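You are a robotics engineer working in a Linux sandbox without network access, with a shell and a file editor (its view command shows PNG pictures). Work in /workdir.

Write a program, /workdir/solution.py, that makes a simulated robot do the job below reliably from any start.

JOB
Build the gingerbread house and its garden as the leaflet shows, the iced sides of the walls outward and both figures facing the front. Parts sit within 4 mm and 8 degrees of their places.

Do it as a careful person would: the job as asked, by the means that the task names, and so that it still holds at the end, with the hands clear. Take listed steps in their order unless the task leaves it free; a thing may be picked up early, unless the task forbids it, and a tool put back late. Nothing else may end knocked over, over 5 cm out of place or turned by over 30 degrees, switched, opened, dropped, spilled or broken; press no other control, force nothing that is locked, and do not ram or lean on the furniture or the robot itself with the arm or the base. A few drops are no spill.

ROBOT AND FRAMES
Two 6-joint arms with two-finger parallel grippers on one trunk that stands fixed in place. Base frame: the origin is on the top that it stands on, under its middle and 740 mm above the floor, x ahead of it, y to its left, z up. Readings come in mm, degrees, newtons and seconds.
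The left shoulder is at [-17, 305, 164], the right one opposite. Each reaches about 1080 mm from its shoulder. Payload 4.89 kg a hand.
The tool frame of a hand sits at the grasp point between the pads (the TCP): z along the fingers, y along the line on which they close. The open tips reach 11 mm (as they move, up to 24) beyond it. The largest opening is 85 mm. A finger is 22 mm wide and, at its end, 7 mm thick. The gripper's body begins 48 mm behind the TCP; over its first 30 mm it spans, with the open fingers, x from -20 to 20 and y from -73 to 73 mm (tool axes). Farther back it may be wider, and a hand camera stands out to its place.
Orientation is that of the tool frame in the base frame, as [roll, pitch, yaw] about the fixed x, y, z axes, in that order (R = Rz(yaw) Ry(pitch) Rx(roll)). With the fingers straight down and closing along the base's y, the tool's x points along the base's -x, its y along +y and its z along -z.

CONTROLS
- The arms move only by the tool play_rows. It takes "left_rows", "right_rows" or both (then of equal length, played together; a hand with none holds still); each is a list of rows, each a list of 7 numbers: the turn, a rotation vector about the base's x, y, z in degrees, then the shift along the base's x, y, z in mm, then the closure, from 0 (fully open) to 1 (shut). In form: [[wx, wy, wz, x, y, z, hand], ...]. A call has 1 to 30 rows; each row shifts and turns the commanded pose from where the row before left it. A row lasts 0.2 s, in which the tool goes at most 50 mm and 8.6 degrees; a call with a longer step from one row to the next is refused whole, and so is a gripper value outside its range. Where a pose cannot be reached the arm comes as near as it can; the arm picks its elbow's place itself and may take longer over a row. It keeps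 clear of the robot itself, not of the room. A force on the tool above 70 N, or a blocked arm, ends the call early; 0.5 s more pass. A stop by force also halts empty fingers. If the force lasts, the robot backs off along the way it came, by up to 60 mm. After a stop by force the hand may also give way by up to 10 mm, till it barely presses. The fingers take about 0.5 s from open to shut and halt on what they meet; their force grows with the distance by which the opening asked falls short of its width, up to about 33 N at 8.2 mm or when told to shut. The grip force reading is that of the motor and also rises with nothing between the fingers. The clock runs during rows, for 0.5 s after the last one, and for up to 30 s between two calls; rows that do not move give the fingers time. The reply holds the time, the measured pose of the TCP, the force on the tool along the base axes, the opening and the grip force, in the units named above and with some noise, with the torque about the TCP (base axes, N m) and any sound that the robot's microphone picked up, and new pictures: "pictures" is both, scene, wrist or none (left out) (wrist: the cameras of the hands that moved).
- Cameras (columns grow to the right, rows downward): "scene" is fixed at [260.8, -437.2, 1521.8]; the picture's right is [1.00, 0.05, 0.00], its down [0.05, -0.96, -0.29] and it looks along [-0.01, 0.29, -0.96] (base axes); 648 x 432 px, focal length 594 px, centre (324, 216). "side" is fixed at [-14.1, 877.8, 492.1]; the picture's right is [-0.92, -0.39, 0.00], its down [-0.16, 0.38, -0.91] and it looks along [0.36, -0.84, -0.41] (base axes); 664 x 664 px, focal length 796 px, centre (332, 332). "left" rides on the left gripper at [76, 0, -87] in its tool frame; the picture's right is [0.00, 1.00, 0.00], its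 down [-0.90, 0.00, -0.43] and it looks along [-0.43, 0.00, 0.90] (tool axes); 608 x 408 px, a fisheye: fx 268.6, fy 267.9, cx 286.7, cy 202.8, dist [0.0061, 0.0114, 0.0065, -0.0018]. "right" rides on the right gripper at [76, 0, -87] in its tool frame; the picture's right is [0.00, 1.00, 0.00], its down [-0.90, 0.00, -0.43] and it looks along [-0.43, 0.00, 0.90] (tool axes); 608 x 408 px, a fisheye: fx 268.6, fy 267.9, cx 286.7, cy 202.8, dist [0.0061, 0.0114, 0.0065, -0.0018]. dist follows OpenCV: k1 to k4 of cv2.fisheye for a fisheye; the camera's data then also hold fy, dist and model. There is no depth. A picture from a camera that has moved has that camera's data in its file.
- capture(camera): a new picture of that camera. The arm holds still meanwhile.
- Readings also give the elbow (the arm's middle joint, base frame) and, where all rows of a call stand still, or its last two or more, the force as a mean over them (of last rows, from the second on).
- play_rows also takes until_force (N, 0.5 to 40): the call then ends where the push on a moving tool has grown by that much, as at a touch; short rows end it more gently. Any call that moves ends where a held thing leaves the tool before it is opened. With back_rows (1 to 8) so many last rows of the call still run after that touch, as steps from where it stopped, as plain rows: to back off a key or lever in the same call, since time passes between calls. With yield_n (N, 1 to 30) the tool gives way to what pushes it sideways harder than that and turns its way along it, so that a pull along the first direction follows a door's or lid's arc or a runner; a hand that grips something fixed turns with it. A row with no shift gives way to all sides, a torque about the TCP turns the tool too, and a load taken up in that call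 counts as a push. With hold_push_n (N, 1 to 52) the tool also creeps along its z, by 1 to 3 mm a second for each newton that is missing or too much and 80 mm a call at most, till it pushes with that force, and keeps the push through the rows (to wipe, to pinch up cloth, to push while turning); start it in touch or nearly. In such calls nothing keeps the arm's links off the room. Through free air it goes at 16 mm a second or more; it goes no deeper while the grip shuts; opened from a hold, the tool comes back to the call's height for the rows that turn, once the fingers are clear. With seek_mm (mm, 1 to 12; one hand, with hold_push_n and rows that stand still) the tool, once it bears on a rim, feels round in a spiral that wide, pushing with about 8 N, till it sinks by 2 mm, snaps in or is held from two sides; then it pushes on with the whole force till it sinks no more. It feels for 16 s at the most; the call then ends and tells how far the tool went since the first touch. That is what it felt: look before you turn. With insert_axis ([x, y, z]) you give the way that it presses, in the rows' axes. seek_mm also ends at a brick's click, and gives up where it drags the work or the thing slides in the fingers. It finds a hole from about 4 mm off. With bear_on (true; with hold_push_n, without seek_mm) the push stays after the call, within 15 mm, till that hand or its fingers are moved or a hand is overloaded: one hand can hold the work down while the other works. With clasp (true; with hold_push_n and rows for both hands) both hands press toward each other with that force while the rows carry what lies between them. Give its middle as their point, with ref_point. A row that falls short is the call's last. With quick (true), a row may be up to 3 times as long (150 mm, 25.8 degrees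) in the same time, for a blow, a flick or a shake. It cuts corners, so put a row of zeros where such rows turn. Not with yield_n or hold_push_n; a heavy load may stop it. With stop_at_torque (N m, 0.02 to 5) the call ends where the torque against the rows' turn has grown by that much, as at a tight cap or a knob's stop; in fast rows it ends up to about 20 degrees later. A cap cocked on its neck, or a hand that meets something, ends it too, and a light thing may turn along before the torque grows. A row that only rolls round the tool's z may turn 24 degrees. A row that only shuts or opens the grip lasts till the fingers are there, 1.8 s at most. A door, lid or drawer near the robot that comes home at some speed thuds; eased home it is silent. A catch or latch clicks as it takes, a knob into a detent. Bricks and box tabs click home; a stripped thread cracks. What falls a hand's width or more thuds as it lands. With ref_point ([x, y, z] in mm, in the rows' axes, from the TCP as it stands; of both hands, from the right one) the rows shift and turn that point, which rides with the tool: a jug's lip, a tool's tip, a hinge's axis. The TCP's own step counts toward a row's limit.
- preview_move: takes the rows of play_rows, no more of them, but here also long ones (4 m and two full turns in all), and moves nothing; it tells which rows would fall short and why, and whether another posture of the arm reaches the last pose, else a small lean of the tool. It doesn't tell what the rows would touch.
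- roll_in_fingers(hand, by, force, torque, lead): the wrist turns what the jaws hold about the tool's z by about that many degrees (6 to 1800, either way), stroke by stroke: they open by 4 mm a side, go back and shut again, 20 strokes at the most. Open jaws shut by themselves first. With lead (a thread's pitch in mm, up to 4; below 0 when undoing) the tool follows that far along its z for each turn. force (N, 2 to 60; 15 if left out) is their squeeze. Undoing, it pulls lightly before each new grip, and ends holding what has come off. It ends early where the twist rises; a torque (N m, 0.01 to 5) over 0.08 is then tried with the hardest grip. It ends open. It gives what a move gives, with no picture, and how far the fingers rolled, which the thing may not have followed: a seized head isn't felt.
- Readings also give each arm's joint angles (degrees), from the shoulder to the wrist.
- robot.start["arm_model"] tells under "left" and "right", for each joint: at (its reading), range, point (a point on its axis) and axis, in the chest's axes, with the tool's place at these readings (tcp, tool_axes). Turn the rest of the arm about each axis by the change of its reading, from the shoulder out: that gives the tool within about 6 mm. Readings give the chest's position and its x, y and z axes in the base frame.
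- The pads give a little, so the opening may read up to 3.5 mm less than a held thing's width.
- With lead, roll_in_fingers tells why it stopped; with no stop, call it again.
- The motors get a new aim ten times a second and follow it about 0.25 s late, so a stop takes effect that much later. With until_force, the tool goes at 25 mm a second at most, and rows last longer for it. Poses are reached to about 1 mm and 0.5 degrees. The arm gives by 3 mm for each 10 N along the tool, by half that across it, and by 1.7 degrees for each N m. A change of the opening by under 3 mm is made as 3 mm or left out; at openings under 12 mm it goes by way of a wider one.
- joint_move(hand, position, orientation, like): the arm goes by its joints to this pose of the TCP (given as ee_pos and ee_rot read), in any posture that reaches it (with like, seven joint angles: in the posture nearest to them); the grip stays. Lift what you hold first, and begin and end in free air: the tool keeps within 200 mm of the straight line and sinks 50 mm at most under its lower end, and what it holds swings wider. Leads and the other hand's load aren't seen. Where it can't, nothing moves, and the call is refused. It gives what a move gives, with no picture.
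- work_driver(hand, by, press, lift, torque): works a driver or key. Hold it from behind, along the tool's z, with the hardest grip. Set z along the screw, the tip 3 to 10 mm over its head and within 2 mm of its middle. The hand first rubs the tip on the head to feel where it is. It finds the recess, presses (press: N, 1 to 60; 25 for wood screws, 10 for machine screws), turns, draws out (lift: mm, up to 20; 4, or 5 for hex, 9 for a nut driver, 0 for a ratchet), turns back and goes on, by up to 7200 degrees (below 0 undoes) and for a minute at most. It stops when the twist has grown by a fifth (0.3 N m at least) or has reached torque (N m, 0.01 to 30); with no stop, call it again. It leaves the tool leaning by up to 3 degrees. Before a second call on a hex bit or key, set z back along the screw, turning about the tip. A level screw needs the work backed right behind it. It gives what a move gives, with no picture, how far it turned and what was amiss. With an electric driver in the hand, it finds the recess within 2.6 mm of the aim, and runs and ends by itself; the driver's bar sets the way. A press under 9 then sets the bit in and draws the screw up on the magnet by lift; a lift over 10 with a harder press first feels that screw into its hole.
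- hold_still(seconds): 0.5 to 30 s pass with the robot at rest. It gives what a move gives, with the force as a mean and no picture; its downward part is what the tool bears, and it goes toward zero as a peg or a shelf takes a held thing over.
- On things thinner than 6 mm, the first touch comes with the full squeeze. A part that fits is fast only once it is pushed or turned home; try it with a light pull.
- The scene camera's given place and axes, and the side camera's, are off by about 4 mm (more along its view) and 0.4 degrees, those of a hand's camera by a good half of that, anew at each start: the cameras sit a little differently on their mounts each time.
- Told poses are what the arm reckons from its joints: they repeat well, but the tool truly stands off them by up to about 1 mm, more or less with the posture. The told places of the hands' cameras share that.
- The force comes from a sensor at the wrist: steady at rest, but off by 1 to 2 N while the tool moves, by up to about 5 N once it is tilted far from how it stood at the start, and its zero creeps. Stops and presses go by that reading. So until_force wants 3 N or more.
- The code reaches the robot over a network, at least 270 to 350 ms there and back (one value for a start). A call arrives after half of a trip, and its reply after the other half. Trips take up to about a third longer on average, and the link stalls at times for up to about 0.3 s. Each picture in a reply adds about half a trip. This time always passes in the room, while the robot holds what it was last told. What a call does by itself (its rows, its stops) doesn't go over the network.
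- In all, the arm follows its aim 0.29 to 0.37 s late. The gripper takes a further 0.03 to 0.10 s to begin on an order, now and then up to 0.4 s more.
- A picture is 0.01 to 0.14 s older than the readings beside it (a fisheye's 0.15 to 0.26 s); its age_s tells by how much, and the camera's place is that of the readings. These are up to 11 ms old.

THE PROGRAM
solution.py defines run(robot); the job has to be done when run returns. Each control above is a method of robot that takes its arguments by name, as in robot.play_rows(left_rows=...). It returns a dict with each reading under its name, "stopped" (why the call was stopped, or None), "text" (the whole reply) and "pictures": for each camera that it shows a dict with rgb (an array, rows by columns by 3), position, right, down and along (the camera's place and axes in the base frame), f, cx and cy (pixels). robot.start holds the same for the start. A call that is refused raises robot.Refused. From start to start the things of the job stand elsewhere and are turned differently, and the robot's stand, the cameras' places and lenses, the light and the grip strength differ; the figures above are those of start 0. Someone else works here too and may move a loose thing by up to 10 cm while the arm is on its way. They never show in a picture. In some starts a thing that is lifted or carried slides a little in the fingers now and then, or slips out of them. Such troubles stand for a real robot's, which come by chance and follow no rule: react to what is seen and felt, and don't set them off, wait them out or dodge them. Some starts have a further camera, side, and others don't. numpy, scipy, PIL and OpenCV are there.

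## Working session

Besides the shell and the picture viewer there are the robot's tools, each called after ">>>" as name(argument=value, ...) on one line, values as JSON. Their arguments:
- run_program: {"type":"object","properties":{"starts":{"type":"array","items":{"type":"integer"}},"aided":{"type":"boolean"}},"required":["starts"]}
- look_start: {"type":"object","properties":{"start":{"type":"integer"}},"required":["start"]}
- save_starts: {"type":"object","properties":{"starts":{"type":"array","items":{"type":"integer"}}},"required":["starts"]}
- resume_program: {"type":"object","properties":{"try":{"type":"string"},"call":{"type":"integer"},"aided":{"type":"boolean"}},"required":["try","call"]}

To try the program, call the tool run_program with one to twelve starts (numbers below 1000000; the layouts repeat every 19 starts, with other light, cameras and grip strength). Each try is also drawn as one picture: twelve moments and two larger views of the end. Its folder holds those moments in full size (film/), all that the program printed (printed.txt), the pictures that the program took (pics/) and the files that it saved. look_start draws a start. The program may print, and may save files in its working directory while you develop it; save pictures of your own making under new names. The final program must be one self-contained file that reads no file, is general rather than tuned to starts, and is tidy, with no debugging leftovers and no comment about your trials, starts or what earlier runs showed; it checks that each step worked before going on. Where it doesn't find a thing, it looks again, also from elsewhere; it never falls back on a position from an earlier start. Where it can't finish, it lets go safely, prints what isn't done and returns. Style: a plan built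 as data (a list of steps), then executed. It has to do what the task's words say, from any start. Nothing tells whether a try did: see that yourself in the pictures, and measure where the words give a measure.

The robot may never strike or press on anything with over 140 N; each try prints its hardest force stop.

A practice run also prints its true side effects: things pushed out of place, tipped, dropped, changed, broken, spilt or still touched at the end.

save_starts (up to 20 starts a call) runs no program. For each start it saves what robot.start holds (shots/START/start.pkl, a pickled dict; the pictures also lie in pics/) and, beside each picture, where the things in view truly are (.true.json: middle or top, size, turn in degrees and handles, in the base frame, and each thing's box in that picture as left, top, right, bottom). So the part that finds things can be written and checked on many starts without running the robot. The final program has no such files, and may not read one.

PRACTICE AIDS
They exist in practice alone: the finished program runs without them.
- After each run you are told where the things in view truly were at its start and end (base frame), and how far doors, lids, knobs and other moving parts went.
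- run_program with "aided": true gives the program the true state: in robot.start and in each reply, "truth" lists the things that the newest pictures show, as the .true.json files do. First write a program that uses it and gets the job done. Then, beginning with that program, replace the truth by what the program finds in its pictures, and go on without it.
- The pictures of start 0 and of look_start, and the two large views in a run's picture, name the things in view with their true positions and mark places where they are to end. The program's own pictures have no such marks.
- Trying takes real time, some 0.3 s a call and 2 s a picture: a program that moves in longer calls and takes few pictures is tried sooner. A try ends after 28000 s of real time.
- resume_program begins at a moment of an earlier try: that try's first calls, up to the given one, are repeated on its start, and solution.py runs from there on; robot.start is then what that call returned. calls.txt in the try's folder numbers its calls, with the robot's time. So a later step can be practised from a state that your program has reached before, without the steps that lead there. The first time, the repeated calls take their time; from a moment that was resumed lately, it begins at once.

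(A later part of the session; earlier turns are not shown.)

```bash
cd /workdir && cat src/60_scene.py src/70_work.py; cat dev/rec.py dev/fake.py dev/build.sh
```

```text
# ----------------------------------------------------------------------------
# The scene: what stands where, and how it is found
# ----------------------------------------------------------------------------

HAND_SLOP = (0.35, 0.35, 0.35, 0.08, 0.08, 0.08)
MOUNT_PLAY = (3, 3, 3, 0.2, 0.2, 0.2)
LEVEL_PLAY = (10, 10, 0, 0, 0, 5)
NUDGE = (1.5, 1.5, 0.1, 0.03, 0.03, 0.6)
SURVEY_HEIGHT = 480.0
SURVEY_SPOTS = [(280, 430, 0), (280, -230, 0), (380, 0, 180), (380, 190, 180)]


def ray_from(azimuth, elevation):
    return -pose(pitch=-elevation, yaw=azimuth)[:3, 0]


SIGHT_RAYS = np.array([ray_from(a, e) for e in (22, 33, 45, 58, 72) for a in range(0, 360, 15)])
VANTAGES = np.array(list(itertools.product(range(len(SIGHT_RAYS)), (170, 205, 245, 300), range(0, 360, 45), (10, 24))))
VANTAGE_TOOLS = np.array([facing(np.zeros(3), SIGHT_RAYS[index], *rest) for index, *rest in VANTAGES])


def part_of(kind, local=None, parent=None):
    return Body(kind.name, kind.shape, local, parent, kind)


class Scene:
    def __init__(self, robot):
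        self.bodies = []
        self.arms = left, right = Arm(robot, "left", self.bodies), Arm(robot, "right", self.bodies)
        left.other, right.other = right, left
        self.random = np.random.default_rng(0)
        self.board = Body("board", board_shape())
        self.leaflet = Body("leaflet", leaflet_shape())
        self.trays = {side: Body("tray", tray_shape(side)) for side in (-1, 1)}
        self.parts = []
        for side, tray in self.trays.items():
            racked = {"gable": GABLE, "wall": WALL, "forked": FORKED, "pointed": POINTED, "fence": FENCE,
                      "figure": SNOWMAN if side > 0 else MAN}
            self.parts += [part_of(racked[name], pose(side * x, y, TRAY_TOP), tray) for name, (x, y, _) in RACKS.items()]
        self.parts += map(part_of, (ROOF, ROOF, STICK, ORANGE_LOLLIPOP, PURPLE_LOLLIPOP))

    def measure(self, views, play, also=(), reaches=(7, 4, 2.5, 1.5)):
        """Fits the bodies in `play`, and the hands with them; the bodies in `also` serve as landmarks."""
        hands = {frame: HAND_SLOP for frame in [*(view.hand for view in views), *(arm.hand for arm in self.arms)]}
        return fit(views, self.bodies, [*play, *also], {**hands, **play}, reaches)

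    def overview(self, spread=0.0):
        """Pictures of the whole table from above, taken by the hands that are empty."""
        views = []
        for x, y, roll in SURVEY_SPOTS:
            target = self.random.normal([x, y, 0], [spread, spread, 0])
            ray = unit(self.random.normal(-UP, spread / 300))
            for arm in sorted(self.arms, key=lambda arm: arm.side * (100 - y)):
                goal = facing(target, ray, SURVEY_HEIGHT - spread, roll)
                if not arm.load and arm.room(joints_at(arm.side, goal), WIDE_OPEN, alone=True)[0] > 0:
                    arm.travel(goal, WIDE_OPEN)
                    views.append(arm.look())
                    break
        return views

    def seek(self, views, body):
        """Searches the pictures for the body: first where such a thing is likeliest, then everywhere."""
        area, facing_robot = WORK_AREA.copy(), (-132, -47)
        if body.kind:
            rests = [shifted(rest, level * UP) for rest in body.kind.rests for level in (0, TRAY_TOP + 1)]
            return search(views, self.bodies, body, rests, np.multiply(body.kind.play, 1.5))
        if body is self.leaflet:
            area[0, 0] = 300
        elif body is not self.board:
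            area[int(body is self.trays[1]), 1] = self.board.world[1, 3]
        likeliest = [] if body is self.board else [(facing_robot, area)]
        return any(search(views, self.bodies, body, [pose()], LEVEL_PLAY, *where)
                   for where in [*likeliest, ((0, 360), WORK_AREA)])

    def survey(self, views):
        """Brings all that isn't in a hand up to date from these pictures. Returns what they don't show."""
        lost = []
        held = [arm.load for arm in self.arms]
        for body in [self.board, *self.trays.values(), self.leaflet, *self.parts]:
            if body in held or body.chain()[-1] in lost:
                continue
            if body in self.bodies:
                before = body.local
                play = np.multiply(body.kind.play, 0.5) if body.kind else np.multiply(NUDGE, 3)
                if not fit(views, self.bodies, [body], {body: play})[body].missing:
                    body.local = before if body.parent else body.local
                    continue
                body.local = before
            newcomers = [other for other in family_of(body, self.parts) if other not in self.bodies]
            self.bodies += newcomers
            if not self.seek(views, body):
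                lost.append(body)
                self.bodies[:] = [other for other in self.bodies if other not in newcomers]
                if body is self.board:
                    break
            elif body is self.board:
                mounts = {arm.mount: MOUNT_PLAY for arm in self.arms if arm.mount.local is CAMERA_MOUNT}
                fit(views, self.bodies, [body], {body: np.multiply(NUDGE, 2), **mounts})
        return lost

    def take_stock(self):
        """Looks the table over, from new places as long as something is not found."""
        unknown = Body("unknown", Shape([block((100, 800), (-700, 700), (0, 275), ROOM)]), pose())
        for attempt in range(4):
            self.bodies += [] if self.leaflet in self.bodies else [unknown]
            views = self.overview(spread=min(30 * attempt, 50))
            self.bodies[:] = [body for body in self.bodies if body is not unknown]
            lost = self.survey(views)
            if not lost:
                return views
        raise Setback("not found: " + ", ".join(body.name for body in lost))

    def calibrate(self, views):
        """Finds how the cameras sit on the hands, from close pictures of the board."""
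        corners = apply(self.board.world, list(itertools.product((-110, 0, 110), (-80, 0, 80), [RAIL_TOP + 2])))
        for arm in self.arms:
            arm.other.travel(arm.other.rest)
            eyes = []
            for _ in range(3):
                views.append(self.watch(arm, corners, eyes))
                eyes.append(views[-1].camera[:3, 3])
        for _ in range(2):
            things = {body: np.multiply(NUDGE, 2) for body in (self.board, *self.trays.values())}
            hands = {view.hand: HAND_SLOP for view in views}
            fit(views, self.bodies, things, {**things, **hands, **{arm.mount: MOUNT_PLAY for arm in self.arms}})

    def sight(self, points, eyes, blockers, subject):
        """How much each of the sight rays tells of the points, besides what is seen from the given eyes."""
        middle = points.mean(0)
        toward = unit(middle - 230 * SIGHT_RAYS[:, None] - points).reshape(-1, 3)
        origins = np.tile(points, (len(SIGHT_RAYS), 1)) + 5 * toward
        along = toward @ blockers[:, :3].T - (toward * origins).sum(1)[:, None]
        beside = (blockers[:, :3] ** 2).sum(1) - 2 * origins @ blockers[:, :3].T + (origins ** 2).sum(1)[:, None] - along ** 2
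        clear = ~((along > 0) & (along < 200) & (beside < blockers[:, 3] ** 2)).any(1)
        for body in self.bodies:
            if body is not subject:
                clear &= body.shape.cast(apply(inv(body.world), origins), toward @ body.world[:3, :3])[0] > 230
        worth = []
        for ray, seen in zip(SIGHT_RAYS, clear.reshape(len(SIGHT_RAYS), -1)):
            offsets = np.cross(points - middle, ray) * seen[:, None]
            spread = np.linalg.svd(offsets, compute_uv=False) @ [1, 2, 0] * math.sqrt(seen.mean())
            worth.append(spread * min([0.8, *(norm(np.cross(ray, unit(middle - eye))) for eye in eyes)]))
        return np.array(worth) / (max(worth) + 1e-9)

    def watch(self, arm, points, eyes=(), subject=None, busy=None):
        """Takes a picture of the points from a good side, clear of the poses that the other hand is `busy` in."""
        tools = VANTAGE_TOOLS.copy()
        tools[:, :3, 3] += points.mean(0)
        joints = joints_at(arm.side, tools)
        index, distance, _, _ = VANTAGES.T
        score = self.sight(points, eyes, arm.other.balls(), subject)[index] * (185 / distance) ** 0.7
        score *= 1 - np.abs(joints - arm.joints).max(1) / 1200
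        order = np.argsort(-score)[:np.count_nonzero(score > 0)]
        others = np.vstack([arm.other.joints, *(() if busy is None else joints_at(arm.other.side, busy))])
        tries = 0
        for batch in np.array_split(order, len(order) // 80 + 1):
            batch = batch[arm.room_to_other(joints[batch], others[~np.isnan(others[:, 0])]) > TRAVEL_ROOM]
            for choice in batch[arm.room(joints[batch], WIDE_OPEN) > TRAVEL_ROOM + 4][:2]:
                tries += 1
                if tries <= 8 and arm.route(tools[choice], WIDE_OPEN):
                    arm.travel(tools[choice], WIDE_OPEN, insist=False)
                    return arm.look()
        raise Setback(f"the {arm.name} hand finds no place to look from")


# ----------------------------------------------------------------------------
# The work: choosing a grasp, picking a part up and setting it down
# ----------------------------------------------------------------------------

FAR, NEAR = 90.0, 36.0
LIFT = 45.0
PICK_GAP, RELEASE_GAP = 16.0, 9.0
LEAST_ROOM = 0.8


def backed(tools, distance):
    return tools @ pose(z=-distance)


def raised(tools, height):
    return pose(z=height) @ tools


def tilt_of(tools):
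    return np.degrees(np.arccos(np.clip(-tools[..., 2, 2], -1, 1)))


def pick_stroke(tools):
    """The poses that a pick passes through, as a stack of stacks."""
    return np.array([tools, *(backed(tools, d) for d in (12, NEAR, FAR)), raised(tools, 15), raised(tools, LIFT)])


def place_stroke(step, board, holds):
    """The same for setting down. `holds` are tool poses relative to the part at its place."""
    way = [board.world @ step.place @ pose(*point) @ holds for point in step.way]
    midway = (way[0] + way[-1]) / 2
    return np.array([way[-1], midway, way[0], raised(way[0], LIFT), *(backed(way[-1], d) for d in (15, LIFT))])


class Builder(Scene):
    def __init__(self, robot):
        super().__init__(robot)
        self.placed = {}

    def stroke_cost(self, arm, stroke, opening, ignore=()):
        """How much each of the strokes is disliked for its tilt and for want of room; infinite where it won't do."""
        joints = joints_at(arm.side, stroke).reshape(len(stroke), -1, 6)
        room = np.where(np.abs(joints - joints[0]).max((0, 2)) < 60, np.inf, -np.inf)
        for stage in joints:
            hopeful = np.flatnonzero(room > LEAST_ROOM)
            for batch in np.array_split(hopeful, len(hopeful) // 200 + 1):
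                room[batch] = np.minimum(room[batch], arm.room(stage[batch], opening, ignore, alone=True, with_load=False))
        cost = (tilt_of(stroke[0]) / 45) ** 2 + 3 / np.clip(room, LEAST_ROOM, 8)
        return np.where(room > LEAST_ROOM, cost + norm(stroke[0, :, :2, 3] - SHOULDER[:2] * [1, arm.side]) / 600, np.inf)

    def best_turn(self, arm, step, part, grasp):
        """The cost and the best of the like ways to turn the part at its place, if it is held so."""
        turns = step.kind.shape.symmetries[::len(step.kind.shape.symmetries) // 24 or 1]
        costs = self.stroke_cost(arm, place_stroke(step, self.board, turns @ grasp.tool), grasp.width + RELEASE_GAP, [part])
        costs[1:] += 0.3 if len(turns) == 2 else 0
        return costs.min(), turns[costs.argmin()]

    def choose(self, step, shuffle):
        """The arm, the part and the grasp that suit the step best."""
        place, picks = self.board.world @ step.place, []
        for part, arm in itertools.product(self.parts, self.arms):
            if part.kind is step.kind and part not in self.placed.values():
                grasps = step.kind.grasps
                tools = np.array([grasp.tool for grasp in grasps])
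                costs = self.stroke_cost(arm, pick_stroke(part.world @ tools), grasps[0].width + PICK_GAP)
                costs += [grasp.cost + self.random.uniform(0, shuffle) for grasp in grasps]
                costs += norm(part.world[:3, 3] - place[:3, 3]) / 600
                picks += [(cost + (tilt / 45) ** 2, cost, arm, part, grasp)
                          for cost, tilt, grasp in zip(costs, tilt_of(place @ tools), grasps) if cost < np.inf]
        options = ((cost + self.best_turn(arm, step, part, grasp)[0], arm, part, grasp)
                   for _, cost, arm, part, grasp in sorted(picks, key=lambda pick: pick[0]))
        options = list(itertools.islice((option for option in options if option[0] < np.inf), 25))
        if not options:
            raise Setback(f"there is no way to bring the {step.kind.name} to its place")
        return min(options, key=lambda option: option[0])[1:]

    def pick(self, arm, part, grasp):
        arm.claim(pick_stroke(part.world @ grasp.tool))
        arm.travel(backed(part.world @ grasp.tool, FAR), grasp.width + PICK_GAP)
        ground = {body: NUDGE for body in (self.board, *self.trays.values())
                  if norm(body.world[:2, 3] - part.world[:2, 3]) < 220}
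        views = []
        for distance in (NEAR, NEAR):
            views.append(arm.look())
            before = part.world
            match = self.measure(views, {**ground, part: part.kind.play})[part]
            if not match.good or gap(before, part.world)[0] > 10:
                raise Setback(f"the {part.name} is not where it was")
            arm.move(backed(part.world @ grasp.tool, distance))
        if arm.feel([part.world @ grasp.tool], step=4) > 2:
            raise Setback(f"the fingers met something on their way to the {part.name}")
        arm.grip(0)
        arm.load, arm.grasp = part, grasp
        part.put(part.world, arm.hand)
        part.local[1, 3] = inv(grasp.tool)[1, 3]
        if not arm.holds():
            raise Setback(f"the fingers did not get hold of the {part.name}")
        arm.move(raised(arm.tool, LIFT), step=15)

    def check_load(self, arm, views):
        """Measures how the held part sits in the fingers and over the board."""
        part = arm.load
        landmarks = [other for other in self.placed.values() if norm(other.world[:3, 3] - part.world[:3, 3]) < 130]
        matches = self.measure(views, {self.board: NUDGE, part: part.kind.slide}, landmarks, (10, 6, 4, 2.5, 1.5))
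        if not matches[self.board].good:
            raise Setback("the board is not where it was")
        if not matches[part].good:
            raise Setback(f"the {part.name} does not sit in the fingers as it did")

    def set_down(self, arm, step):
        part, observer = arm.load, arm.other
        cost, turn = self.best_turn(arm, step, part, Grasp(inv(part.local), arm.grasp.width, 0))

        def tool_for(point):
            return self.board.world @ step.place @ pose(*point) @ turn @ inv(part.local)

        stroke = place_stroke(step, self.board, turn @ inv(part.local))
        arm.claim(stroke)
        arm.travel(raised(tool_for(step.way[0]), LIFT))
        arm.move(raised(tool_for(step.way[0]), 15))
        outline = part.shape.balls[::len(part.shape.balls) // 25 + 1, :3]
        points = np.concatenate([apply(tool_for(point) @ part.local, outline) for point in (step.way[0], step.way[-1])])
        views = [arm.look()]
        for _ in range(step.kind.looks):
            views.append(self.watch(observer, points, [view.camera[:3, 3] for view in views], part, stroke))
        self.check_load(arm, views)
        for _ in range(3):
            arm.move(tool_for(step.way[0]), step=10)
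            self.check_load(arm, [arm.look(), observer.look()])
            distance, angle = gap(arm.tool, tool_for(step.way[0]))
            if distance > 1.5 or angle > 1.5:
                continue
            arm.move(tool_for(step.way[0]), step=10)
            arm.feel([tool_for(point) for point in step.way[1:]])
            self.check_load(arm, [arm.look(), observer.look()])
            if part.shape.alike(part.world, self.board.world @ step.place @ pose(*step.way[-1]), 2.2, 3):
                break
            arm.move(shifted(arm.tool, tool_for(step.way[0])[:3, 3] - tool_for(step.way[-1])[:3, 3]), step=10)
        else:
            raise Setback(f"the {part.name} does not go into its place")
        self.let_go(arm)
        part.put(self.board.world @ step.place @ turn, self.board)
        arm.move(backed(arm.tool, LIFT), step=15)
        match = self.measure([arm.look(), observer.look()], {self.board: NUDGE, part: part.kind.play})[part]
        if not match.good or not part.shape.alike(part.local, step.place, 3, 6):
            raise Setback(f"the {part.name} did not stay in its place")
        self.placed[step] = part

    def let_go(self, arm):
        arm.load.put(arm.load.world)
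        arm.load = None
        arm.grip(arm.grasp.width + RELEASE_GAP)

    def carry_out(self, step, attempt):
        arm = next((arm for arm in self.arms if arm.load), None)
        if arm is None:
            arm, part, grasp = self.choose(step, shuffle=0.7 * attempt)
            self.pick(arm, part, grasp)
        self.set_down(arm, step)

    def recover(self):
        for arm in self.arms:
            if arm.load and not arm.holds():
                self.let_go(arm)
            if arm.room(arm.joints, arm.opening)[0] < TRAVEL_ROOM:
                arm.move(raised(arm.tool, LIFT) if arm.load else backed(arm.tool, LIFT), step=15)
        self.take_stock()


def run(robot):
    builder = Builder(robot)
    for arm in builder.arms:
        arm.move(raised(arm.tool, max(380 - arm.tool[2, 3], 0)))
    builder.calibrate(builder.take_stock())
    for step in PLAN:
        for attempt in range(3):
            try:
                builder.carry_out(step, attempt)
                break
            except Setback as setback:
                print(f"{step.name}: {setback}")
                builder.recover()
    for arm in builder.arms:
        arm.travel(arm.rest)


import pickle, time, traceback
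np.set_printoptions(suppress=True, linewidth=200)
LOGF = None
def show6(T):
    return np.r_[T[:3,3],Rotation.from_matrix(T[:3,:3]).as_euler('xyz',degrees=True)].round(1)
def LOG(*a):
    print(f'[{len(REC.log)-1} p{REC.npic} t{REC.now:.0f}]', *a, file=LOGF, flush=True)
class Recorder:
    def __init__(self, robot):
        self._r = robot; self.Refused = robot.Refused; self.start = robot.start; self.log = [('start', {}, self.strip(robot.start))]; self.wall = {}; self.now = 0; self.npic = 0; self.states = []
    def strip(self, r):
        r = dict(r)
        if 'pictures' in r: r['pictures'] = {c: {k: v for k, v in p.items() if k != 'rgb'} for c, p in r['pictures'].items()}
        return r
    def __getattr__(self, name):
        def call(**kw):
            t = time.time(); r = getattr(self._r, name)(**kw); self.log.append((name, kw, self.strip(r)))
            w = self.wall.setdefault(name, [0, 0]); w[0] += 1; w[1] += time.time() - t
            self.now = r.get('time', self.now); self.npic += len(r.get('pictures', {}))
            h = 'left' if 'left_rows' in kw else 'right'
            if r.get('stopped'): LOG('   stopped:', r['stopped'], r.get(h + '_ft_force'))
            elif 'until_force' in kw: LOG('   felt', r.get(h + '_ft_force'))
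            for line in r.get('text', '').splitlines():
                if 'sound' in line.lower() or 'heard' in line.lower(): LOG('   ', line[:200])
            return r
        return call
def snapshot(self):
    return dict(call=len(REC.log) - 1, bodies=[(b.name, b.world.copy(), b.parent.name if b.parent else None) for b in self.bodies],
                mounts={a.name: a.mount.local for a in self.arms}, tools={a.name: a.tool for a in self.arms},
                placed={s.name: self.parts.index(p) for s, p in getattr(self, 'placed', {}).items()})
def _wrap(cls, name, after=None, before=None):
    f = getattr(cls, name, None)
    if f is None: return
    def g(self, *a, **k):
        t = time.process_time(); b = before(self, *a, **k) if before else None
        r = f(self, *a, **k)
        if after: after(self, r, b, time.process_time() - t, *a, **k)
        return r
    setattr(cls, name, g)
def _m0(self, views, play, *a, **k): return {b: b.local for b in play}
def _m1(self, r, b, cpu, views, play, *a, **k):
    LOG('   fit', len(views), '; '.join(f'{x.name} {r[x].share:.2f}/{r[x].expected:.0f} {twist_of(inv(b[x]) @ x.local).round(1) if x in b else ""}' for x in r), f'cpu {cpu:.1f}')
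    REC.states.append(snapshot(self))
_wrap(Scene, 'measure', _m1, _m0)
def _s1(self, r, b, cpu, *a, **k):
    LOG('survey lost', [x.name for x in r], f'cpu {cpu:.0f}'); REC.states.append(snapshot(self))
    for x in self.bodies:
        if not x.parent: LOG('      ', x.name, show6(x.world))
_wrap(Scene, 'survey', _s1)
_wrap(Scene, 'calibrate', lambda self, r, b, cpu, *a: LOG('mounts', [twist_of(inv(CAMERA_MOUNT) @ x.mount.local).round(2) for x in self.arms], 'board', show6(self.board.world)))
_wrap(Builder, 'carry_out', None, lambda self, step, *a: LOG('STEP', step.name, *a))
_wrap(Builder, 'pick', lambda self, r, b, cpu, arm, *a: LOG('  picked, width', arm.opening), lambda self, arm, part, grasp: LOG('  pick', arm.name, part.name, show6(part.world), 'tool in part', show6(grasp.tool)))
_wrap(Builder, 'set_down', lambda self, r, b, cpu, arm, step, *a: LOG('  placed, off by', twist_of(inv(step.place) @ self.placed[step].local).round(1)))
_wrap(Arm, 'feel', lambda self, r, b, cpu, *a, **k: LOG('   feel short', round(r, 1)))
_init = Setback.__init__
def _si(self, *a): _init(self, *a); LOG('SETBACK', *a)
Setback.__init__ = _si
_run = run
def run(robot):
    global REC, LOGF
    LOGF = open('log.txt', 'w'); REC = Recorder(robot); t = time.time()
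    try:
        _run(REC)
    except Exception:
        print(traceback.format_exc()[-700:]); LOG(traceback.format_exc())
    finally:
        pickle.dump(REC.log, open('rec.pkl', 'wb')); pickle.dump(REC.states, open('states.pkl', 'wb'))
        LOG('wall %.0f cpu %.0f' % (time.time() - t, time.process_time()), {k: (v[0], round(v[1])) for k, v in REC.wall.items()})
# planning-only test: true world = stored survey, vision stubbed
exec(open('/workdir/dev/lib.py').read())
class Fake:
    class Refused(Exception): pass
    def __init__(s,n):
        s.start=pickle.load(open(f'/workdir/shots/{n}/start.pkl','rb')); s.r=dict(s.start); s.T={h:pose(*s.r[h+'_ee_pos'],*s.r[h+'_ee_rot']) for h in('left','right')}; s.rows=0; s.width=7
    def play_rows(s,**kw):
        for h,sd in (('left',1),('right',-1)):
            for row in kw.get(h+'_rows',[]):
                assert norm(row[:3])<8.6 and norm(row[3:6])<50,row
                s.T[h][:3,:3]=Rotation.from_rotvec(row[:3],degrees=True).as_matrix()@s.T[h][:3,:3]; s.T[h][:3,3]+=row[3:6]; s.rows+=1
                s.r[h+'_grip_width']=s.width if row[6]==1 else float(np.interp(row[6],[0,.5,.7,.9,1],[85.2,42.4,25.1,8.9,0]))
            s.r[h+'_ee_pos']=s.T[h][:3,3].copy(); s.r[h+'_ee_rot']=Rotation.from_matrix(s.T[h][:3,:3]).as_euler('xyz',degrees=True); s.r[h+'_joint angles']=np.insert(joints_at(sd,s.T[h])[0],2,0)
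        s.rows+=4
        return {**s.r,'stopped':None}
    def capture(s,camera): return s.start
def fit(views,bodies,shown,play,*a,**k): return {b:Match(90,100) for b in shown}
View.depth_of=lambda s,b:None
def fake_survey(self,views):
    if self.board in self.bodies: return []
    S=pickle.load(open(f'/workdir/tmp/surv{N}.pkl','rb')); g=lambda n:[T for m,T in S if m==n]
    self.board.local,=g('board'); self.leaflet.local,=g('leaflet'); self.trays[1].local,self.trays[-1].local=g('tray')
    for p,T in zip(self.parts[-5:],g('roof')+g('stick')+g('lolli')):
        p.local=T
        if p.kind is ROOF: p.local=pose(*T[:2,3],8,yaw=heading(T))
        if p.kind is STICK: p.local=pose(*T[:2,3],13.7,yaw=heading(T))
    self.bodies+=[self.board,self.leaflet,*self.trays.values(),*self.parts]; return []
Scene.survey=fake_survey
_pick=Builder.pick; _set=Builder.set_down; _watch=Scene.watch
def pick(self,arm,part,grasp):
    F.width=grasp.width; T=part.world@grasp.tool; OUT.append(f'{part.name[:4]}:{arm.name[0].upper()}{tilt_of(T):.0f}'); _pick(self,arm,part,grasp)
def watch(self,arm,points,*a,**k):
    v=_watch(self,arm,points,*a,**k); d=v.camera[:3,3]-points.mean(0)
    if VERB: OUT.append(f'(d{norm(d):.0f} e{np.degrees(np.arcsin(d[2]/norm(d))):.0f})')
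    return v
Builder.pick=pick; Scene.watch=watch
if __name__=='__main__':
  VERB='-v' in sys.argv
  for N in [int(a) for a in sys.argv[1:] if a!='-v']:
    F=Fake(N); OUT=[]; t=time.time()
    try: run(F)
    except Setback as e: print('FAILED',e)
    print(N,f'sim {F.rows*.2:.0f}s cpu {time.time()-t:.0f}',*OUT,flush=True)
#!/bin/bash
# usage: build.sh [extra files...]   (no args: the final program)
cd /workdir; cat src/*.py "$@" > solution.py; python3 -m py_compile solution.py && wc -l solution.py
```

```bash
cd /workdir && cat dev/lib.py dev/why.py
```

```text
import sys, json, glob, pickle, os, time
for f in sorted(glob.glob('/workdir/src/*.py')):
    exec(compile(open(f).read(), f, 'exec'))
def loadpic(path):
    d=json.load(open(path[:-4]+'.json')); d['rgb']=cv2.imread(path)[...,::-1].copy(); return d
def pics(run,cam=''):
    return sorted(glob.glob(f'{run}/pics/*{cam}.png'))
def save(path,rgb): cv2.imwrite(path,np.ascontiguousarray(np.clip(rgb,0,255).astype(np.uint8)[...,::-1]))
def grid(ims,n):
    h=max(i.shape[0] for i in ims); w=max(i.shape[1] for i in ims)
    ims=[np.pad(i,((0,h-i.shape[0]),(0,w-i.shape[1]),(0,0))) for i in ims]
    while len(ims)%n: ims.append(np.zeros_like(ims[0]))
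    return np.vstack([np.hstack(ims[i:i+n]) for i in range(0,len(ims),n)])
def rect(view,T,x0,x1,y0,y1,res,step=10,plane='xy'):
    u,v=np.meshgrid(np.arange(x0,x1,res),np.arange(y1,y0,-res))
    P=np.stack([u,v,0*u],-1) if plane=='xy' else np.stack([u,0*u,v],-1)
    px=view.project(apply(T,P)).astype(np.float32)
    im=np.clip(cv2.remap(view.rgb,px[...,0],px[...,1],cv2.INTER_CUBIC),0,255).astype(np.uint8)
    if step:
        for x in range(int(np.ceil(x0/step))*step,int(x1),step):
            a=int(round((x-x0)/res)); cv2.putText(im,str(x),(a-10,12),0,0.33,(0,0,0),1)
            for y in range(int(np.floor(y1/step))*step,int(y0),-step): cv2.circle(im,(a,int(round((y1-y)/res))),1,(255,0,255),-1)
        for y in range(int(np.floor(y1/step))*step,int(y0),-step): cv2.putText(im,str(y),(2,int((y1-y)/res)+4),0,0.33,(0,0,0),1)
    return im
def overlay(view,bodies,show,k=3,crop=True,spacing=3.0,pad=15):
    im=np.clip(cv2.resize(view.rgb,None,fx=k,fy=k,interpolation=cv2.INTER_CUBIC),0,255).astype(np.uint8); allp=[]
    for b in show:
        e=Edges(view,b,bodies,spacing); e.match(1.5); px,_=e.locate(); allp.append(px)
        for p,w,m in zip(px,e.weights,e.misses()):
            q=((p+0.5)*k-0.5)*16
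            cv2.circle(im,(int(q[0]),int(q[1])),16,(0,200,0) if w>0 and abs(m)<0.6 else (255,255,0) if w>0 else (255,0,255),-1,cv2.LINE_AA,4)
    allp=np.concatenate(allp)
    if crop and len(allp):
        lo=np.maximum(allp.min(0)-pad,0).astype(int)*k; hi=(allp.max(0)+pad).astype(int)*k; im=im[lo[1]:hi[1],lo[0]:hi[0]]
    return im
def render(view,bodies,s=1):
    h,w=view.rgb.shape[:2]; px=np.stack(np.meshgrid(np.arange(0,w,s),np.arange(0,h,s)),-1).astype(float)
    return view.draw(bodies,px)[0]
def show6(T): 
    return np.r_[T[:3,3],Rotation.from_matrix(T[:3,:3]).as_euler('xyz',degrees=True)].round(2)
np.set_printoptions(suppress=True,linewidth=200)
def recorded(run):
    """the log of a run, with the pictures put back"""
    log=pickle.load(open(run+'/rec.pkl','rb'))
    for name,kw,r in log[1:]:
        pass
    files=[f for f in pics(run)][len(log[0][2]['pictures']):]; k=0
    for name,kw,r in log[1:]:
        for c,p in r.get('pictures',{}).items():
            assert c in files[k],(c,files[k]); p['file']=files[k]; k+=1
    return log
def withrgb(p): return {**p,'rgb':cv2.imread(p['file'])[...,::-1].copy()}
class _R: pass
def views_of(run,mounts=None):
    log=recorded(run); rb=_R(); rb.start=log[0][2]; L,R=Arm(rb,'left',[]),Arm(rb,'right',[]); L.other,R.other=R,L; A={'left':L,'right':R}; V=[]
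    for i,(name,kw,r) in enumerate(log[1:],1):
        if name=='capture':
            a=A[kw['camera']]; v=View(withrgb(r['pictures'][a.name]),a.hand,a.mount,np.concatenate([a.balls(),a.other.balls(),MAST])); v.call=i; V.append(v)
        for a in A.values():
            if a.name+'_ee_pos' in r and a.name+'_rows' in kw: a.read(r)
    return V,A,log
def survey_run(s): return glob.glob(f'/workdir/runs/00[45]_start{s}')[0]
def fixed_view(p,balls=None):
    u,_,vt=np.linalg.svd(np.array([p['right'],p['down'],p['along']]).T); T=np.eye(4); T[:3,:3]=u@vt; T[:3,3]=p['position']
    return View(p,Body('h',None,T),Body('m',None,np.eye(4)),MAST if balls is None else balls)
def shape_fit(P,make,items,names,reach=2.0,iters=3,extra=None,sigma=1.0):
    """items: (view, body, bodies, make-args)"""
    extra=extra or {}
    for it in range(iters+1):
        cache={}
        for v,b,bodies,arg in items:
            if arg not in cache:
                S=make(P,*arg); shape=Shape(S)
                cache[arg]=shape,np.array([(np.concatenate([t.points[s.edges[:,:2]] for s,t in zip(S,make({**P,n:P[n]+0.01},*arg))])-shape.ends)/0.01 for n in names])
            b.shape=cache[arg][0]
        if it==iters: break
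        col={b:len(names)+6*i for i,b in enumerate(extra)}; N=len(names)+6*len(extra); Js=[];rs=[];ws=[]
        for v,b,bodies,arg in items:
            D=cache[arg][1]; e=Edges(v,b,bodies,3.0); e.match(reach); sl=e.slopes()
            d=D[:,e.edge,0]*(1-e.fraction[:,None])+D[:,e.edge,1]*e.fraction[:,None]
            J=np.zeros((len(e.points),N)); J[:,:len(names)]=np.einsum('pnk,nk->np',d,sl[0][1][:,:3])
            for l,j in sl:
                if l in col: J[:,col[l]:col[l]+6]+=j
            Js.append(J);rs.append(e.misses());ws.append(e.weights)
        J=np.concatenate(Js);r=np.concatenate(rs);w=np.concatenate(ws); x=np.zeros(N)
        sp=np.maximum(np.concatenate([np.ones(len(names))*sigma,*extra.values()]),1e-4)
        for sc in (reach*.8,reach*.5,0.7,0.7):
            ww=w/(1+((r+J@x)/sc)**2)**2
            x=np.linalg.solve(J.T@(J*ww[:,None])+np.diag(sp**-2.),-J.T@(ww*r))
        for i,n in enumerate(names): P[n]+=x[i]
        for b in extra: b.local=b.local@twisted(x[col[b]:col[b]+6])
    print('fit',len(r),(w>0).mean().round(2),np.median(np.abs((r+J@x)[w>0])).round(3),{k:round(float(P[k]),1) for k in names})
def run3_views(idx):
    run='/workdir/runs/003_start17'; log=json.load(open(run+'/log.json')); P=pics(run)[4:]
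    M={'left':Body('m',None,CAMERA_MOUNT@pose(2.08,.27,-3,-.14,0,-.14)),'right':Body('m',None,CAMERA_MOUNT@pose(1.87,1.14,3.09,-.11,-.09,.13))}
    def tool(i,h):
        k=h[0].upper(); T=np.eye(4);T[:3,3]=log[i][k][0];T[:3,:3]=log[i][k][1];return T
    V=[]
    for i in idx:
        balls=np.concatenate([carried(tool(i,h)[None],hand_balls(log[i][h[0].upper()][2]))[0] for h in M]); h=log[i]['cam']
        V.append(View(loadpic(P[i]),Body('h',None,tool(i,h)),M[h],balls))
    return V
SHAPES=None
def state_bodies(st):
    global SHAPES
    if SHAPES is None:
        SHAPES={k.name:k for k in globals().values() if isinstance(k,Kind)}; SHAPES['board']=board_shape(); SHAPES['leaflet']=leaflet_shape(); SHAPES[1]=tray_shape(1); SHAPES[-1]=tray_shape(-1)
    B=[]; nt=0
    for n,T,par in st['bodies']:
        if n=='tray': s=SHAPES[(-1,1)[nt]]; nt+=1
        else: s=SHAPES[n]
        b=Body(n,s.shape,T,None,s) if isinstance(s,Kind) else Body(n,s,T); b.par=par; B.append(b)
    return B
class Run:
    def __init__(s,name):
        s.dir=glob.glob(f'/workdir/runs/{name}')[0]; s.log=recorded(s.dir); s.states=pickle.load(open(s.dir+'/states.pkl','rb'))
    def state(s,call): return next((st for st in s.states if st['call']>=call),s.states[-1])
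    def arms(s,call):
        rb=_R(); rb.start=s.log[0][2]; L,R=Arm(rb,'left',[]),Arm(rb,'right',[]); L.other,R.other=R,L; A={'left':L,'right':R}
        for name,kw,r in s.log[1:call+1]:
            for a in A.values():
                if a.name+'_ee_pos' in r and a.name+'_rows' in kw: a.read(r)
        return A
    def view(s,call):
        name,kw,r=s.log[call]; assert name=='capture',name; A=s.arms(call); a=A[kw['camera']]; st=s.state(call); a.mount.local=st['mounts'][a.name]
        for x in A.values():
            if gap(x.tool,st['tools'][x.name])[0]<3: x.hand.local=st['tools'][x.name]
        return View(withrgb(r['pictures'][a.name]),a.hand,a.mount,np.concatenate([a.balls(),a.other.balls(),MAST]))
    def show(s,call,names,k=3,pad=15,near=None):
        v=s.view(call); B=state_bodies(s.state(call)); bd=next(b for b in B if b.name=='board')
        sel=[b for b in B if any(n in b.name for n in names) and (b.par in('hand','board') or b.name=='board' or near=='all')]
        return overlay(v,B,sel,k=k,pad=pad)
    def calls(s,a,b):
        for i in range(a,b+1):
            name,kw,r=s.log[i]
            if name=='capture': print(i,'capture',kw['camera'],r['pictures'][kw['camera']]['file'][-14:]); continue
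            for h in('left','right'):
                if h+'_rows' in kw: print(i,h,len(kw[h+'_rows']),'t',r['time'],r[h+'_ee_pos'],r[h+'_ee_rot'],'w',r[h+'_grip_width'],'F',r[h+'_ft_force'],{k:v for k,v in kw.items() if 'rows' not in k} or '',(r['stopped'] or '')[:30])
def row_tools(T,rows):
    out=[]; T=T.copy()
    for row in rows:
        T=T.copy(); T[:3,:3]=Rotation.from_rotvec(row[:3],degrees=True).as_matrix()@T[:3,:3]; T[:3,3]+=row[3:6]; out.append(T)
    return np.array(out)
def best_faces(runs,name,side=-1,n=4,pars=('hand','board','tray',None),axis=1):
    """views that show a part's face best: (quality, run, call, index of body)"""
    out=[]
    for R in runs:
        for c,(nm,kw,r) in enumerate(R.log):
            if nm!='capture': continue
            st=R.state(c)
            if st['call']-c>3 or st['call']<c: continue
            p=r['pictures'][kw['camera']]; eye=np.array(p['position'])
            for k,(bn,T,par) in enumerate(st['bodies']):
                if bn==name and par in pars:
                    d=eye-apply(T,[0,0,30] if axis==1 else [0,0,0]); 
                    if unit(-d)@p['along']>0.8: out.append((side*unit(d)@T[:3,axis]/norm(d)**2*1e4,R,c,k))
    return sorted(out,key=lambda o:-o[0])[:n]
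def items_for(runs,name,limit={},pars=('board','tray'),dist=270,nominal=True,every=1,play=(0.6,0.3,0.2,0.3,0.1,0.3)):
    items=[]; extra={}
    for R in runs:
        shared={}
        for c,(nm,kw,r) in enumerate(R.log):
            if nm!='capture' or c>limit.get(R.dir.split('/')[-1],1e9): continue
            st=R.state(c)
            if st['call']-c>3 or st['call']<c: continue
            p=r['pictures'][kw['camera']]; eye=np.array(p['position']); v=None
            for k,(bn,T,par) in enumerate(st['bodies']):
                d=apply(T,[0,0,20])-eye
                if bn==name and par in pars and norm(d)<dist and unit(d)@p['along']>0.6:
                    if v is None:
                        v=R.view(c); B=state_bodies(st); G=[b for b in B if b.name in('board','tray') and norm(b.world[:2,3]-T[:2,3])<200]
                        if G: fit([v],B,G,{v.hand:HAND_SLOP})
                    b=B[k]
                    if par=='board':
                        bd=next(x for x in B if x.name=='board'); s=min((s for s in PLAN if s.kind.name==name),key=lambda s:norm((bd.world@s.place)[:3,3]-T[:3,3]))
                        if nominal: b.local=bd.world@s.place
                    items.append((v,b,B,())); extra[b]=play
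    items=items[::every]
    return items,{it[1]:extra[it[1]] for it in items}
__name__='x'; exec(open('/workdir/dev/fake.py').read())
def setup(n,upto):
    global N; N=n; B=Builder(Fake(n)); B.survey([])
    for st in PLAN[:upto]:
        p=min((p for p in B.parts if p.kind is st.kind and p not in B.placed.values()),key=lambda p:norm(p.world[:3,3]-(B.board.world@st.place)[:3,3])); p.local,p.parent=st.place,B.board; B.placed[st]=p
    return B
def limit(B,arm,T,opening,ignore=()):
    q=joints_at(arm.side,T)
    if np.isnan(q).any(): return 'IK'
    r=arm.room(q,opening,ignore,alone=True)[0]
    if r>8: return 'ok'
    points,tools=skeleton(arm.side,q); links=link_balls(points); balls=np.concatenate([links[:,LINK_OF_BALL>2],carried(tools,hand_balls(opening))],1)
    c={b.name[:5]:room_among(balls,[b])[0] for b in B.bodies if b not in ignore}; t=room_among(balls,[])[0]; k=min(c,key=c.get)
    return f'{"table" if t<=r+1e-6 else k if c[k]<=r+1e-6 else "mast" if room_between(arm.bulk(q,opening),MAST[None])[0]<=r+1e-6 else "self"}{r:.0f}'
def why(n,k,sel=slice(None)):
    B=setup(n,k); st=PLAN[k]; print('--',n,st.name,show6(B.board.world)[[0,1,5]],show6(B.board.world@st.place)[:3])
    for p in B.parts:
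        if p.kind is st.kind and p not in B.placed.values():
            print('part',show6(p.world))
            for arm in B.arms:
                import collections
                C=collections.Counter(); D=collections.Counter()
                for g in st.kind.grasps[sel]:
                    C[' '.join(limit(B,arm,T,g.width+PICK_GAP) for T in pick_stroke(p.world@g.tool)[[0,3,5]])]+=1
                    for turn in st.kind.shape.symmetries[::12 if len(st.kind.shape.symmetries)>2 else 1]: D[' '.join(limit(B,arm,T,g.width+RELEASE_GAP,[p]) for T in place_stroke(st,B.board,turn@g.tool)[[0,3,5]])]+=1
                print(' ',arm.name,'pick',C.most_common(7)); print('     place',D.most_common(7))
if len(sys.argv)>2:
    a=list(map(int,sys.argv[1:]))
    for n,k in zip(a[::2],a[1::2]): why(n,k,slice(None,None,7 if k in(13,14) else 1))
```

View /workdir/start0/pics/000_scene.png

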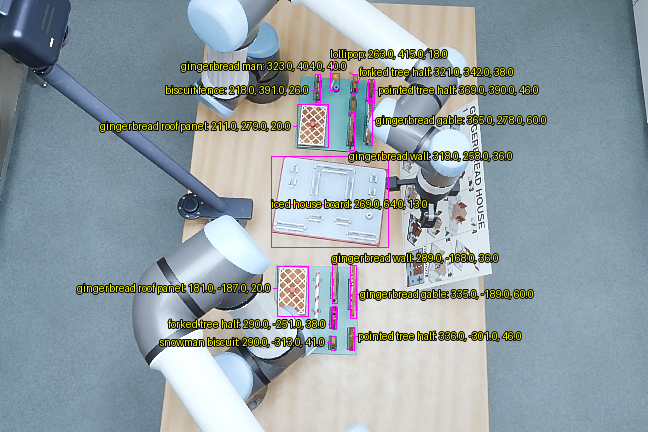

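```bash
cd /workdir && ls runs tmp | head -100; head -c 2500 runs/007_start0/log.txt; ls runs/007_start0
```

```text
runs:
002_start2
003_start17
004_start0
004_start1
004_start2
004_start3
004_start4
004_start5
004_start6
004_start7
004_start8
004_start9
005_start10
005_start11
005_start12
005_start13
005_start14
005_start15
005_start16
005_start17
005_start18
006_start0
007_start0
007_start11
007_start2
008_start0
009_start2
010_start0
011_start0

tmp:
PB.pkl
a.png
b.png
cal17.pkl
leaf0.png
leaf1.png
leaf2.png
o1.txt
o2.txt
sc0.png
sc12.png
sc18.png
sc6.png
si0.png
si12.png
si18.png
si6.png
src_v1
surv0.pkl
surv1.pkl
surv10.pkl
surv11.pkl
surv12.pkl
surv13.pkl
surv14.pkl
surv15.pkl
surv16.pkl
surv17.pkl
surv18.pkl
surv2.pkl
surv3.pkl
surv4.pkl
surv5.pkl
surv6.pkl
surv7.pkl
surv8.pkl
surv9.pkl
[10 p4 t28] survey lost [] cpu 62
[10 p4 t28]        board [269.7  64.9   0.    0.   -0.   -5. ]
[10 p4 t28]        tray [274.3 323.4  -0.   -0.   -0.  -91.9]
[10 p4 t28]        tray [ 243.8 -231.3   -0.    -0.     0.   -89.3]
[10 p4 t28]        leaflet [463.3  31.8   0.    0.    0.  -87.5]
[10 p4 t28]        roof panel [211.2 279.8   8.1   0.9  -0.1 -91.9]
[10 p4 t28]        roof panel [ 181.6 -186.     7.7   -0.7   -0.3   90.5]
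[10 p4 t28]        candy stick [ 245.2 -193.7   12.9    0.     0.4   90.6]
[10 p4 t28]        orange lollipop [267.9 433.7  16.2  90.1   0.2 163.2]
[10 p4 t28]        purple lollipop [ 258.1 -315.7   16.6   89.9   -0.3  136.2]
[24 p10 t98] mounts [array([ 0.51, -0.91,  4.62, -0.17,  0.05, -0.01]), array([ 0.78, -1.32,  1.8 , -0.02, -0.08, -0.3 ])] board [269.6  64.5  -0.3   0.1  -0.1  -5. ]
[24 p10 t98] STEP back gable 0
[24 p10 t98]   pick left gable [364.9 279.    8.4   0.   -0.1 -91.9] tool in part [ -0.    0.  101.9 180.    0.  180. ]
[26 p11 t110]    fit 1 tray 0.64/531 [ 0.9  0.1 -0.   0.  -0.   0.1]; gable 0.83/83 [ 0.2 -0.2 -0.1 -0.   0.1 -0.1] cpu 0.1
[28 p12 t113]    fit 2 tray 0.62/1116 [-0.  -0.1 -0.   0.  -0.   0. ]; gable 0.81/177 [-0.1  0.1 -0.2  0.  -0.  -0. ] cpu 0.3
[30 p12 t118]    felt [0.3, 0.2, -0.2]
[30 p12 t118]    feel short 0.5
[32 p12 t123]   picked, width 4.8
[37 p14 t134]    fit 2 board 0.87/2564 [-0.  -0.1  0.  -0.   0.   0. ]; gable 0.62/287 [-0.  -0.5 -0.6  0.2 -0.   0.3] cpu 0.7
[40 p16 t137]    fit 2 board 0.87/2216 [ 0.1 -0.1  0.  -0.  -0.  -0. ]; gable 0.59/264 [-0.4 -0.4  0.  -0.3  0.4  0. ] cpu 0.7
[42 p16 t143]    felt [0.0, 0.7, -1.4]
[42 p16 t143]    feel short 0.4
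[44 p18 t143]    fit 2 board 0.87/2176 [-0.1  0.2 -0.  -0.   0.  -0. ]; gable 0.55/221 [ 0.5 -0.1  0.1 -0.1 -0.6 -0.1] cpu 0.7
[48 p20 t149]    fit 2 board 0.87/2163 [ 0. -0.  0. -0. -0.  0.]; gable 0.58/258 [-0.1 -0.9 -0.9 -0.5 -0.2 -0.2] cpu 0.6
[48 p20 t149]   placed, off by [-0.1 -0.9 -0.9 -0.5 -0.2 -0.2]
[48 p20 t149] STEP front gable 0
[48 p20 t149]   pick right gable [ 335.5 -189.2    8.3    0.     0.1  -89.3] tool in part [ -0.    0.  101.9 180.    0.  180. ]
[50 p21 t154]    fit 1 tray 0.77/512 [-0.7 -0.8  0.   0.   0.   0. ]; gable 0.87/80 [ 0.6 -0.1  0.1 -0.3 -0.1 -0.1] cpu 0.1
[52 p22 t157]    fit 2 tray 0.77/1057 [-0.3  0.4  0.   0.   0.   0. ]; gable 0.86/172 [ 0.1 -0.1  0.1 -0.  -0.1 -0. ] cpu 0.3
[54 p22 t163]    felt [-0.3, -0.1, 0.7]
[54 p22 t163]    feel short 1.2
[56 p22 t167]   picked, width 5.6
[62 p24 t186]calls.txt
film
film.png
log.txt
pics
printed.txt
rec.pkl
solution.py
states.pkl
```

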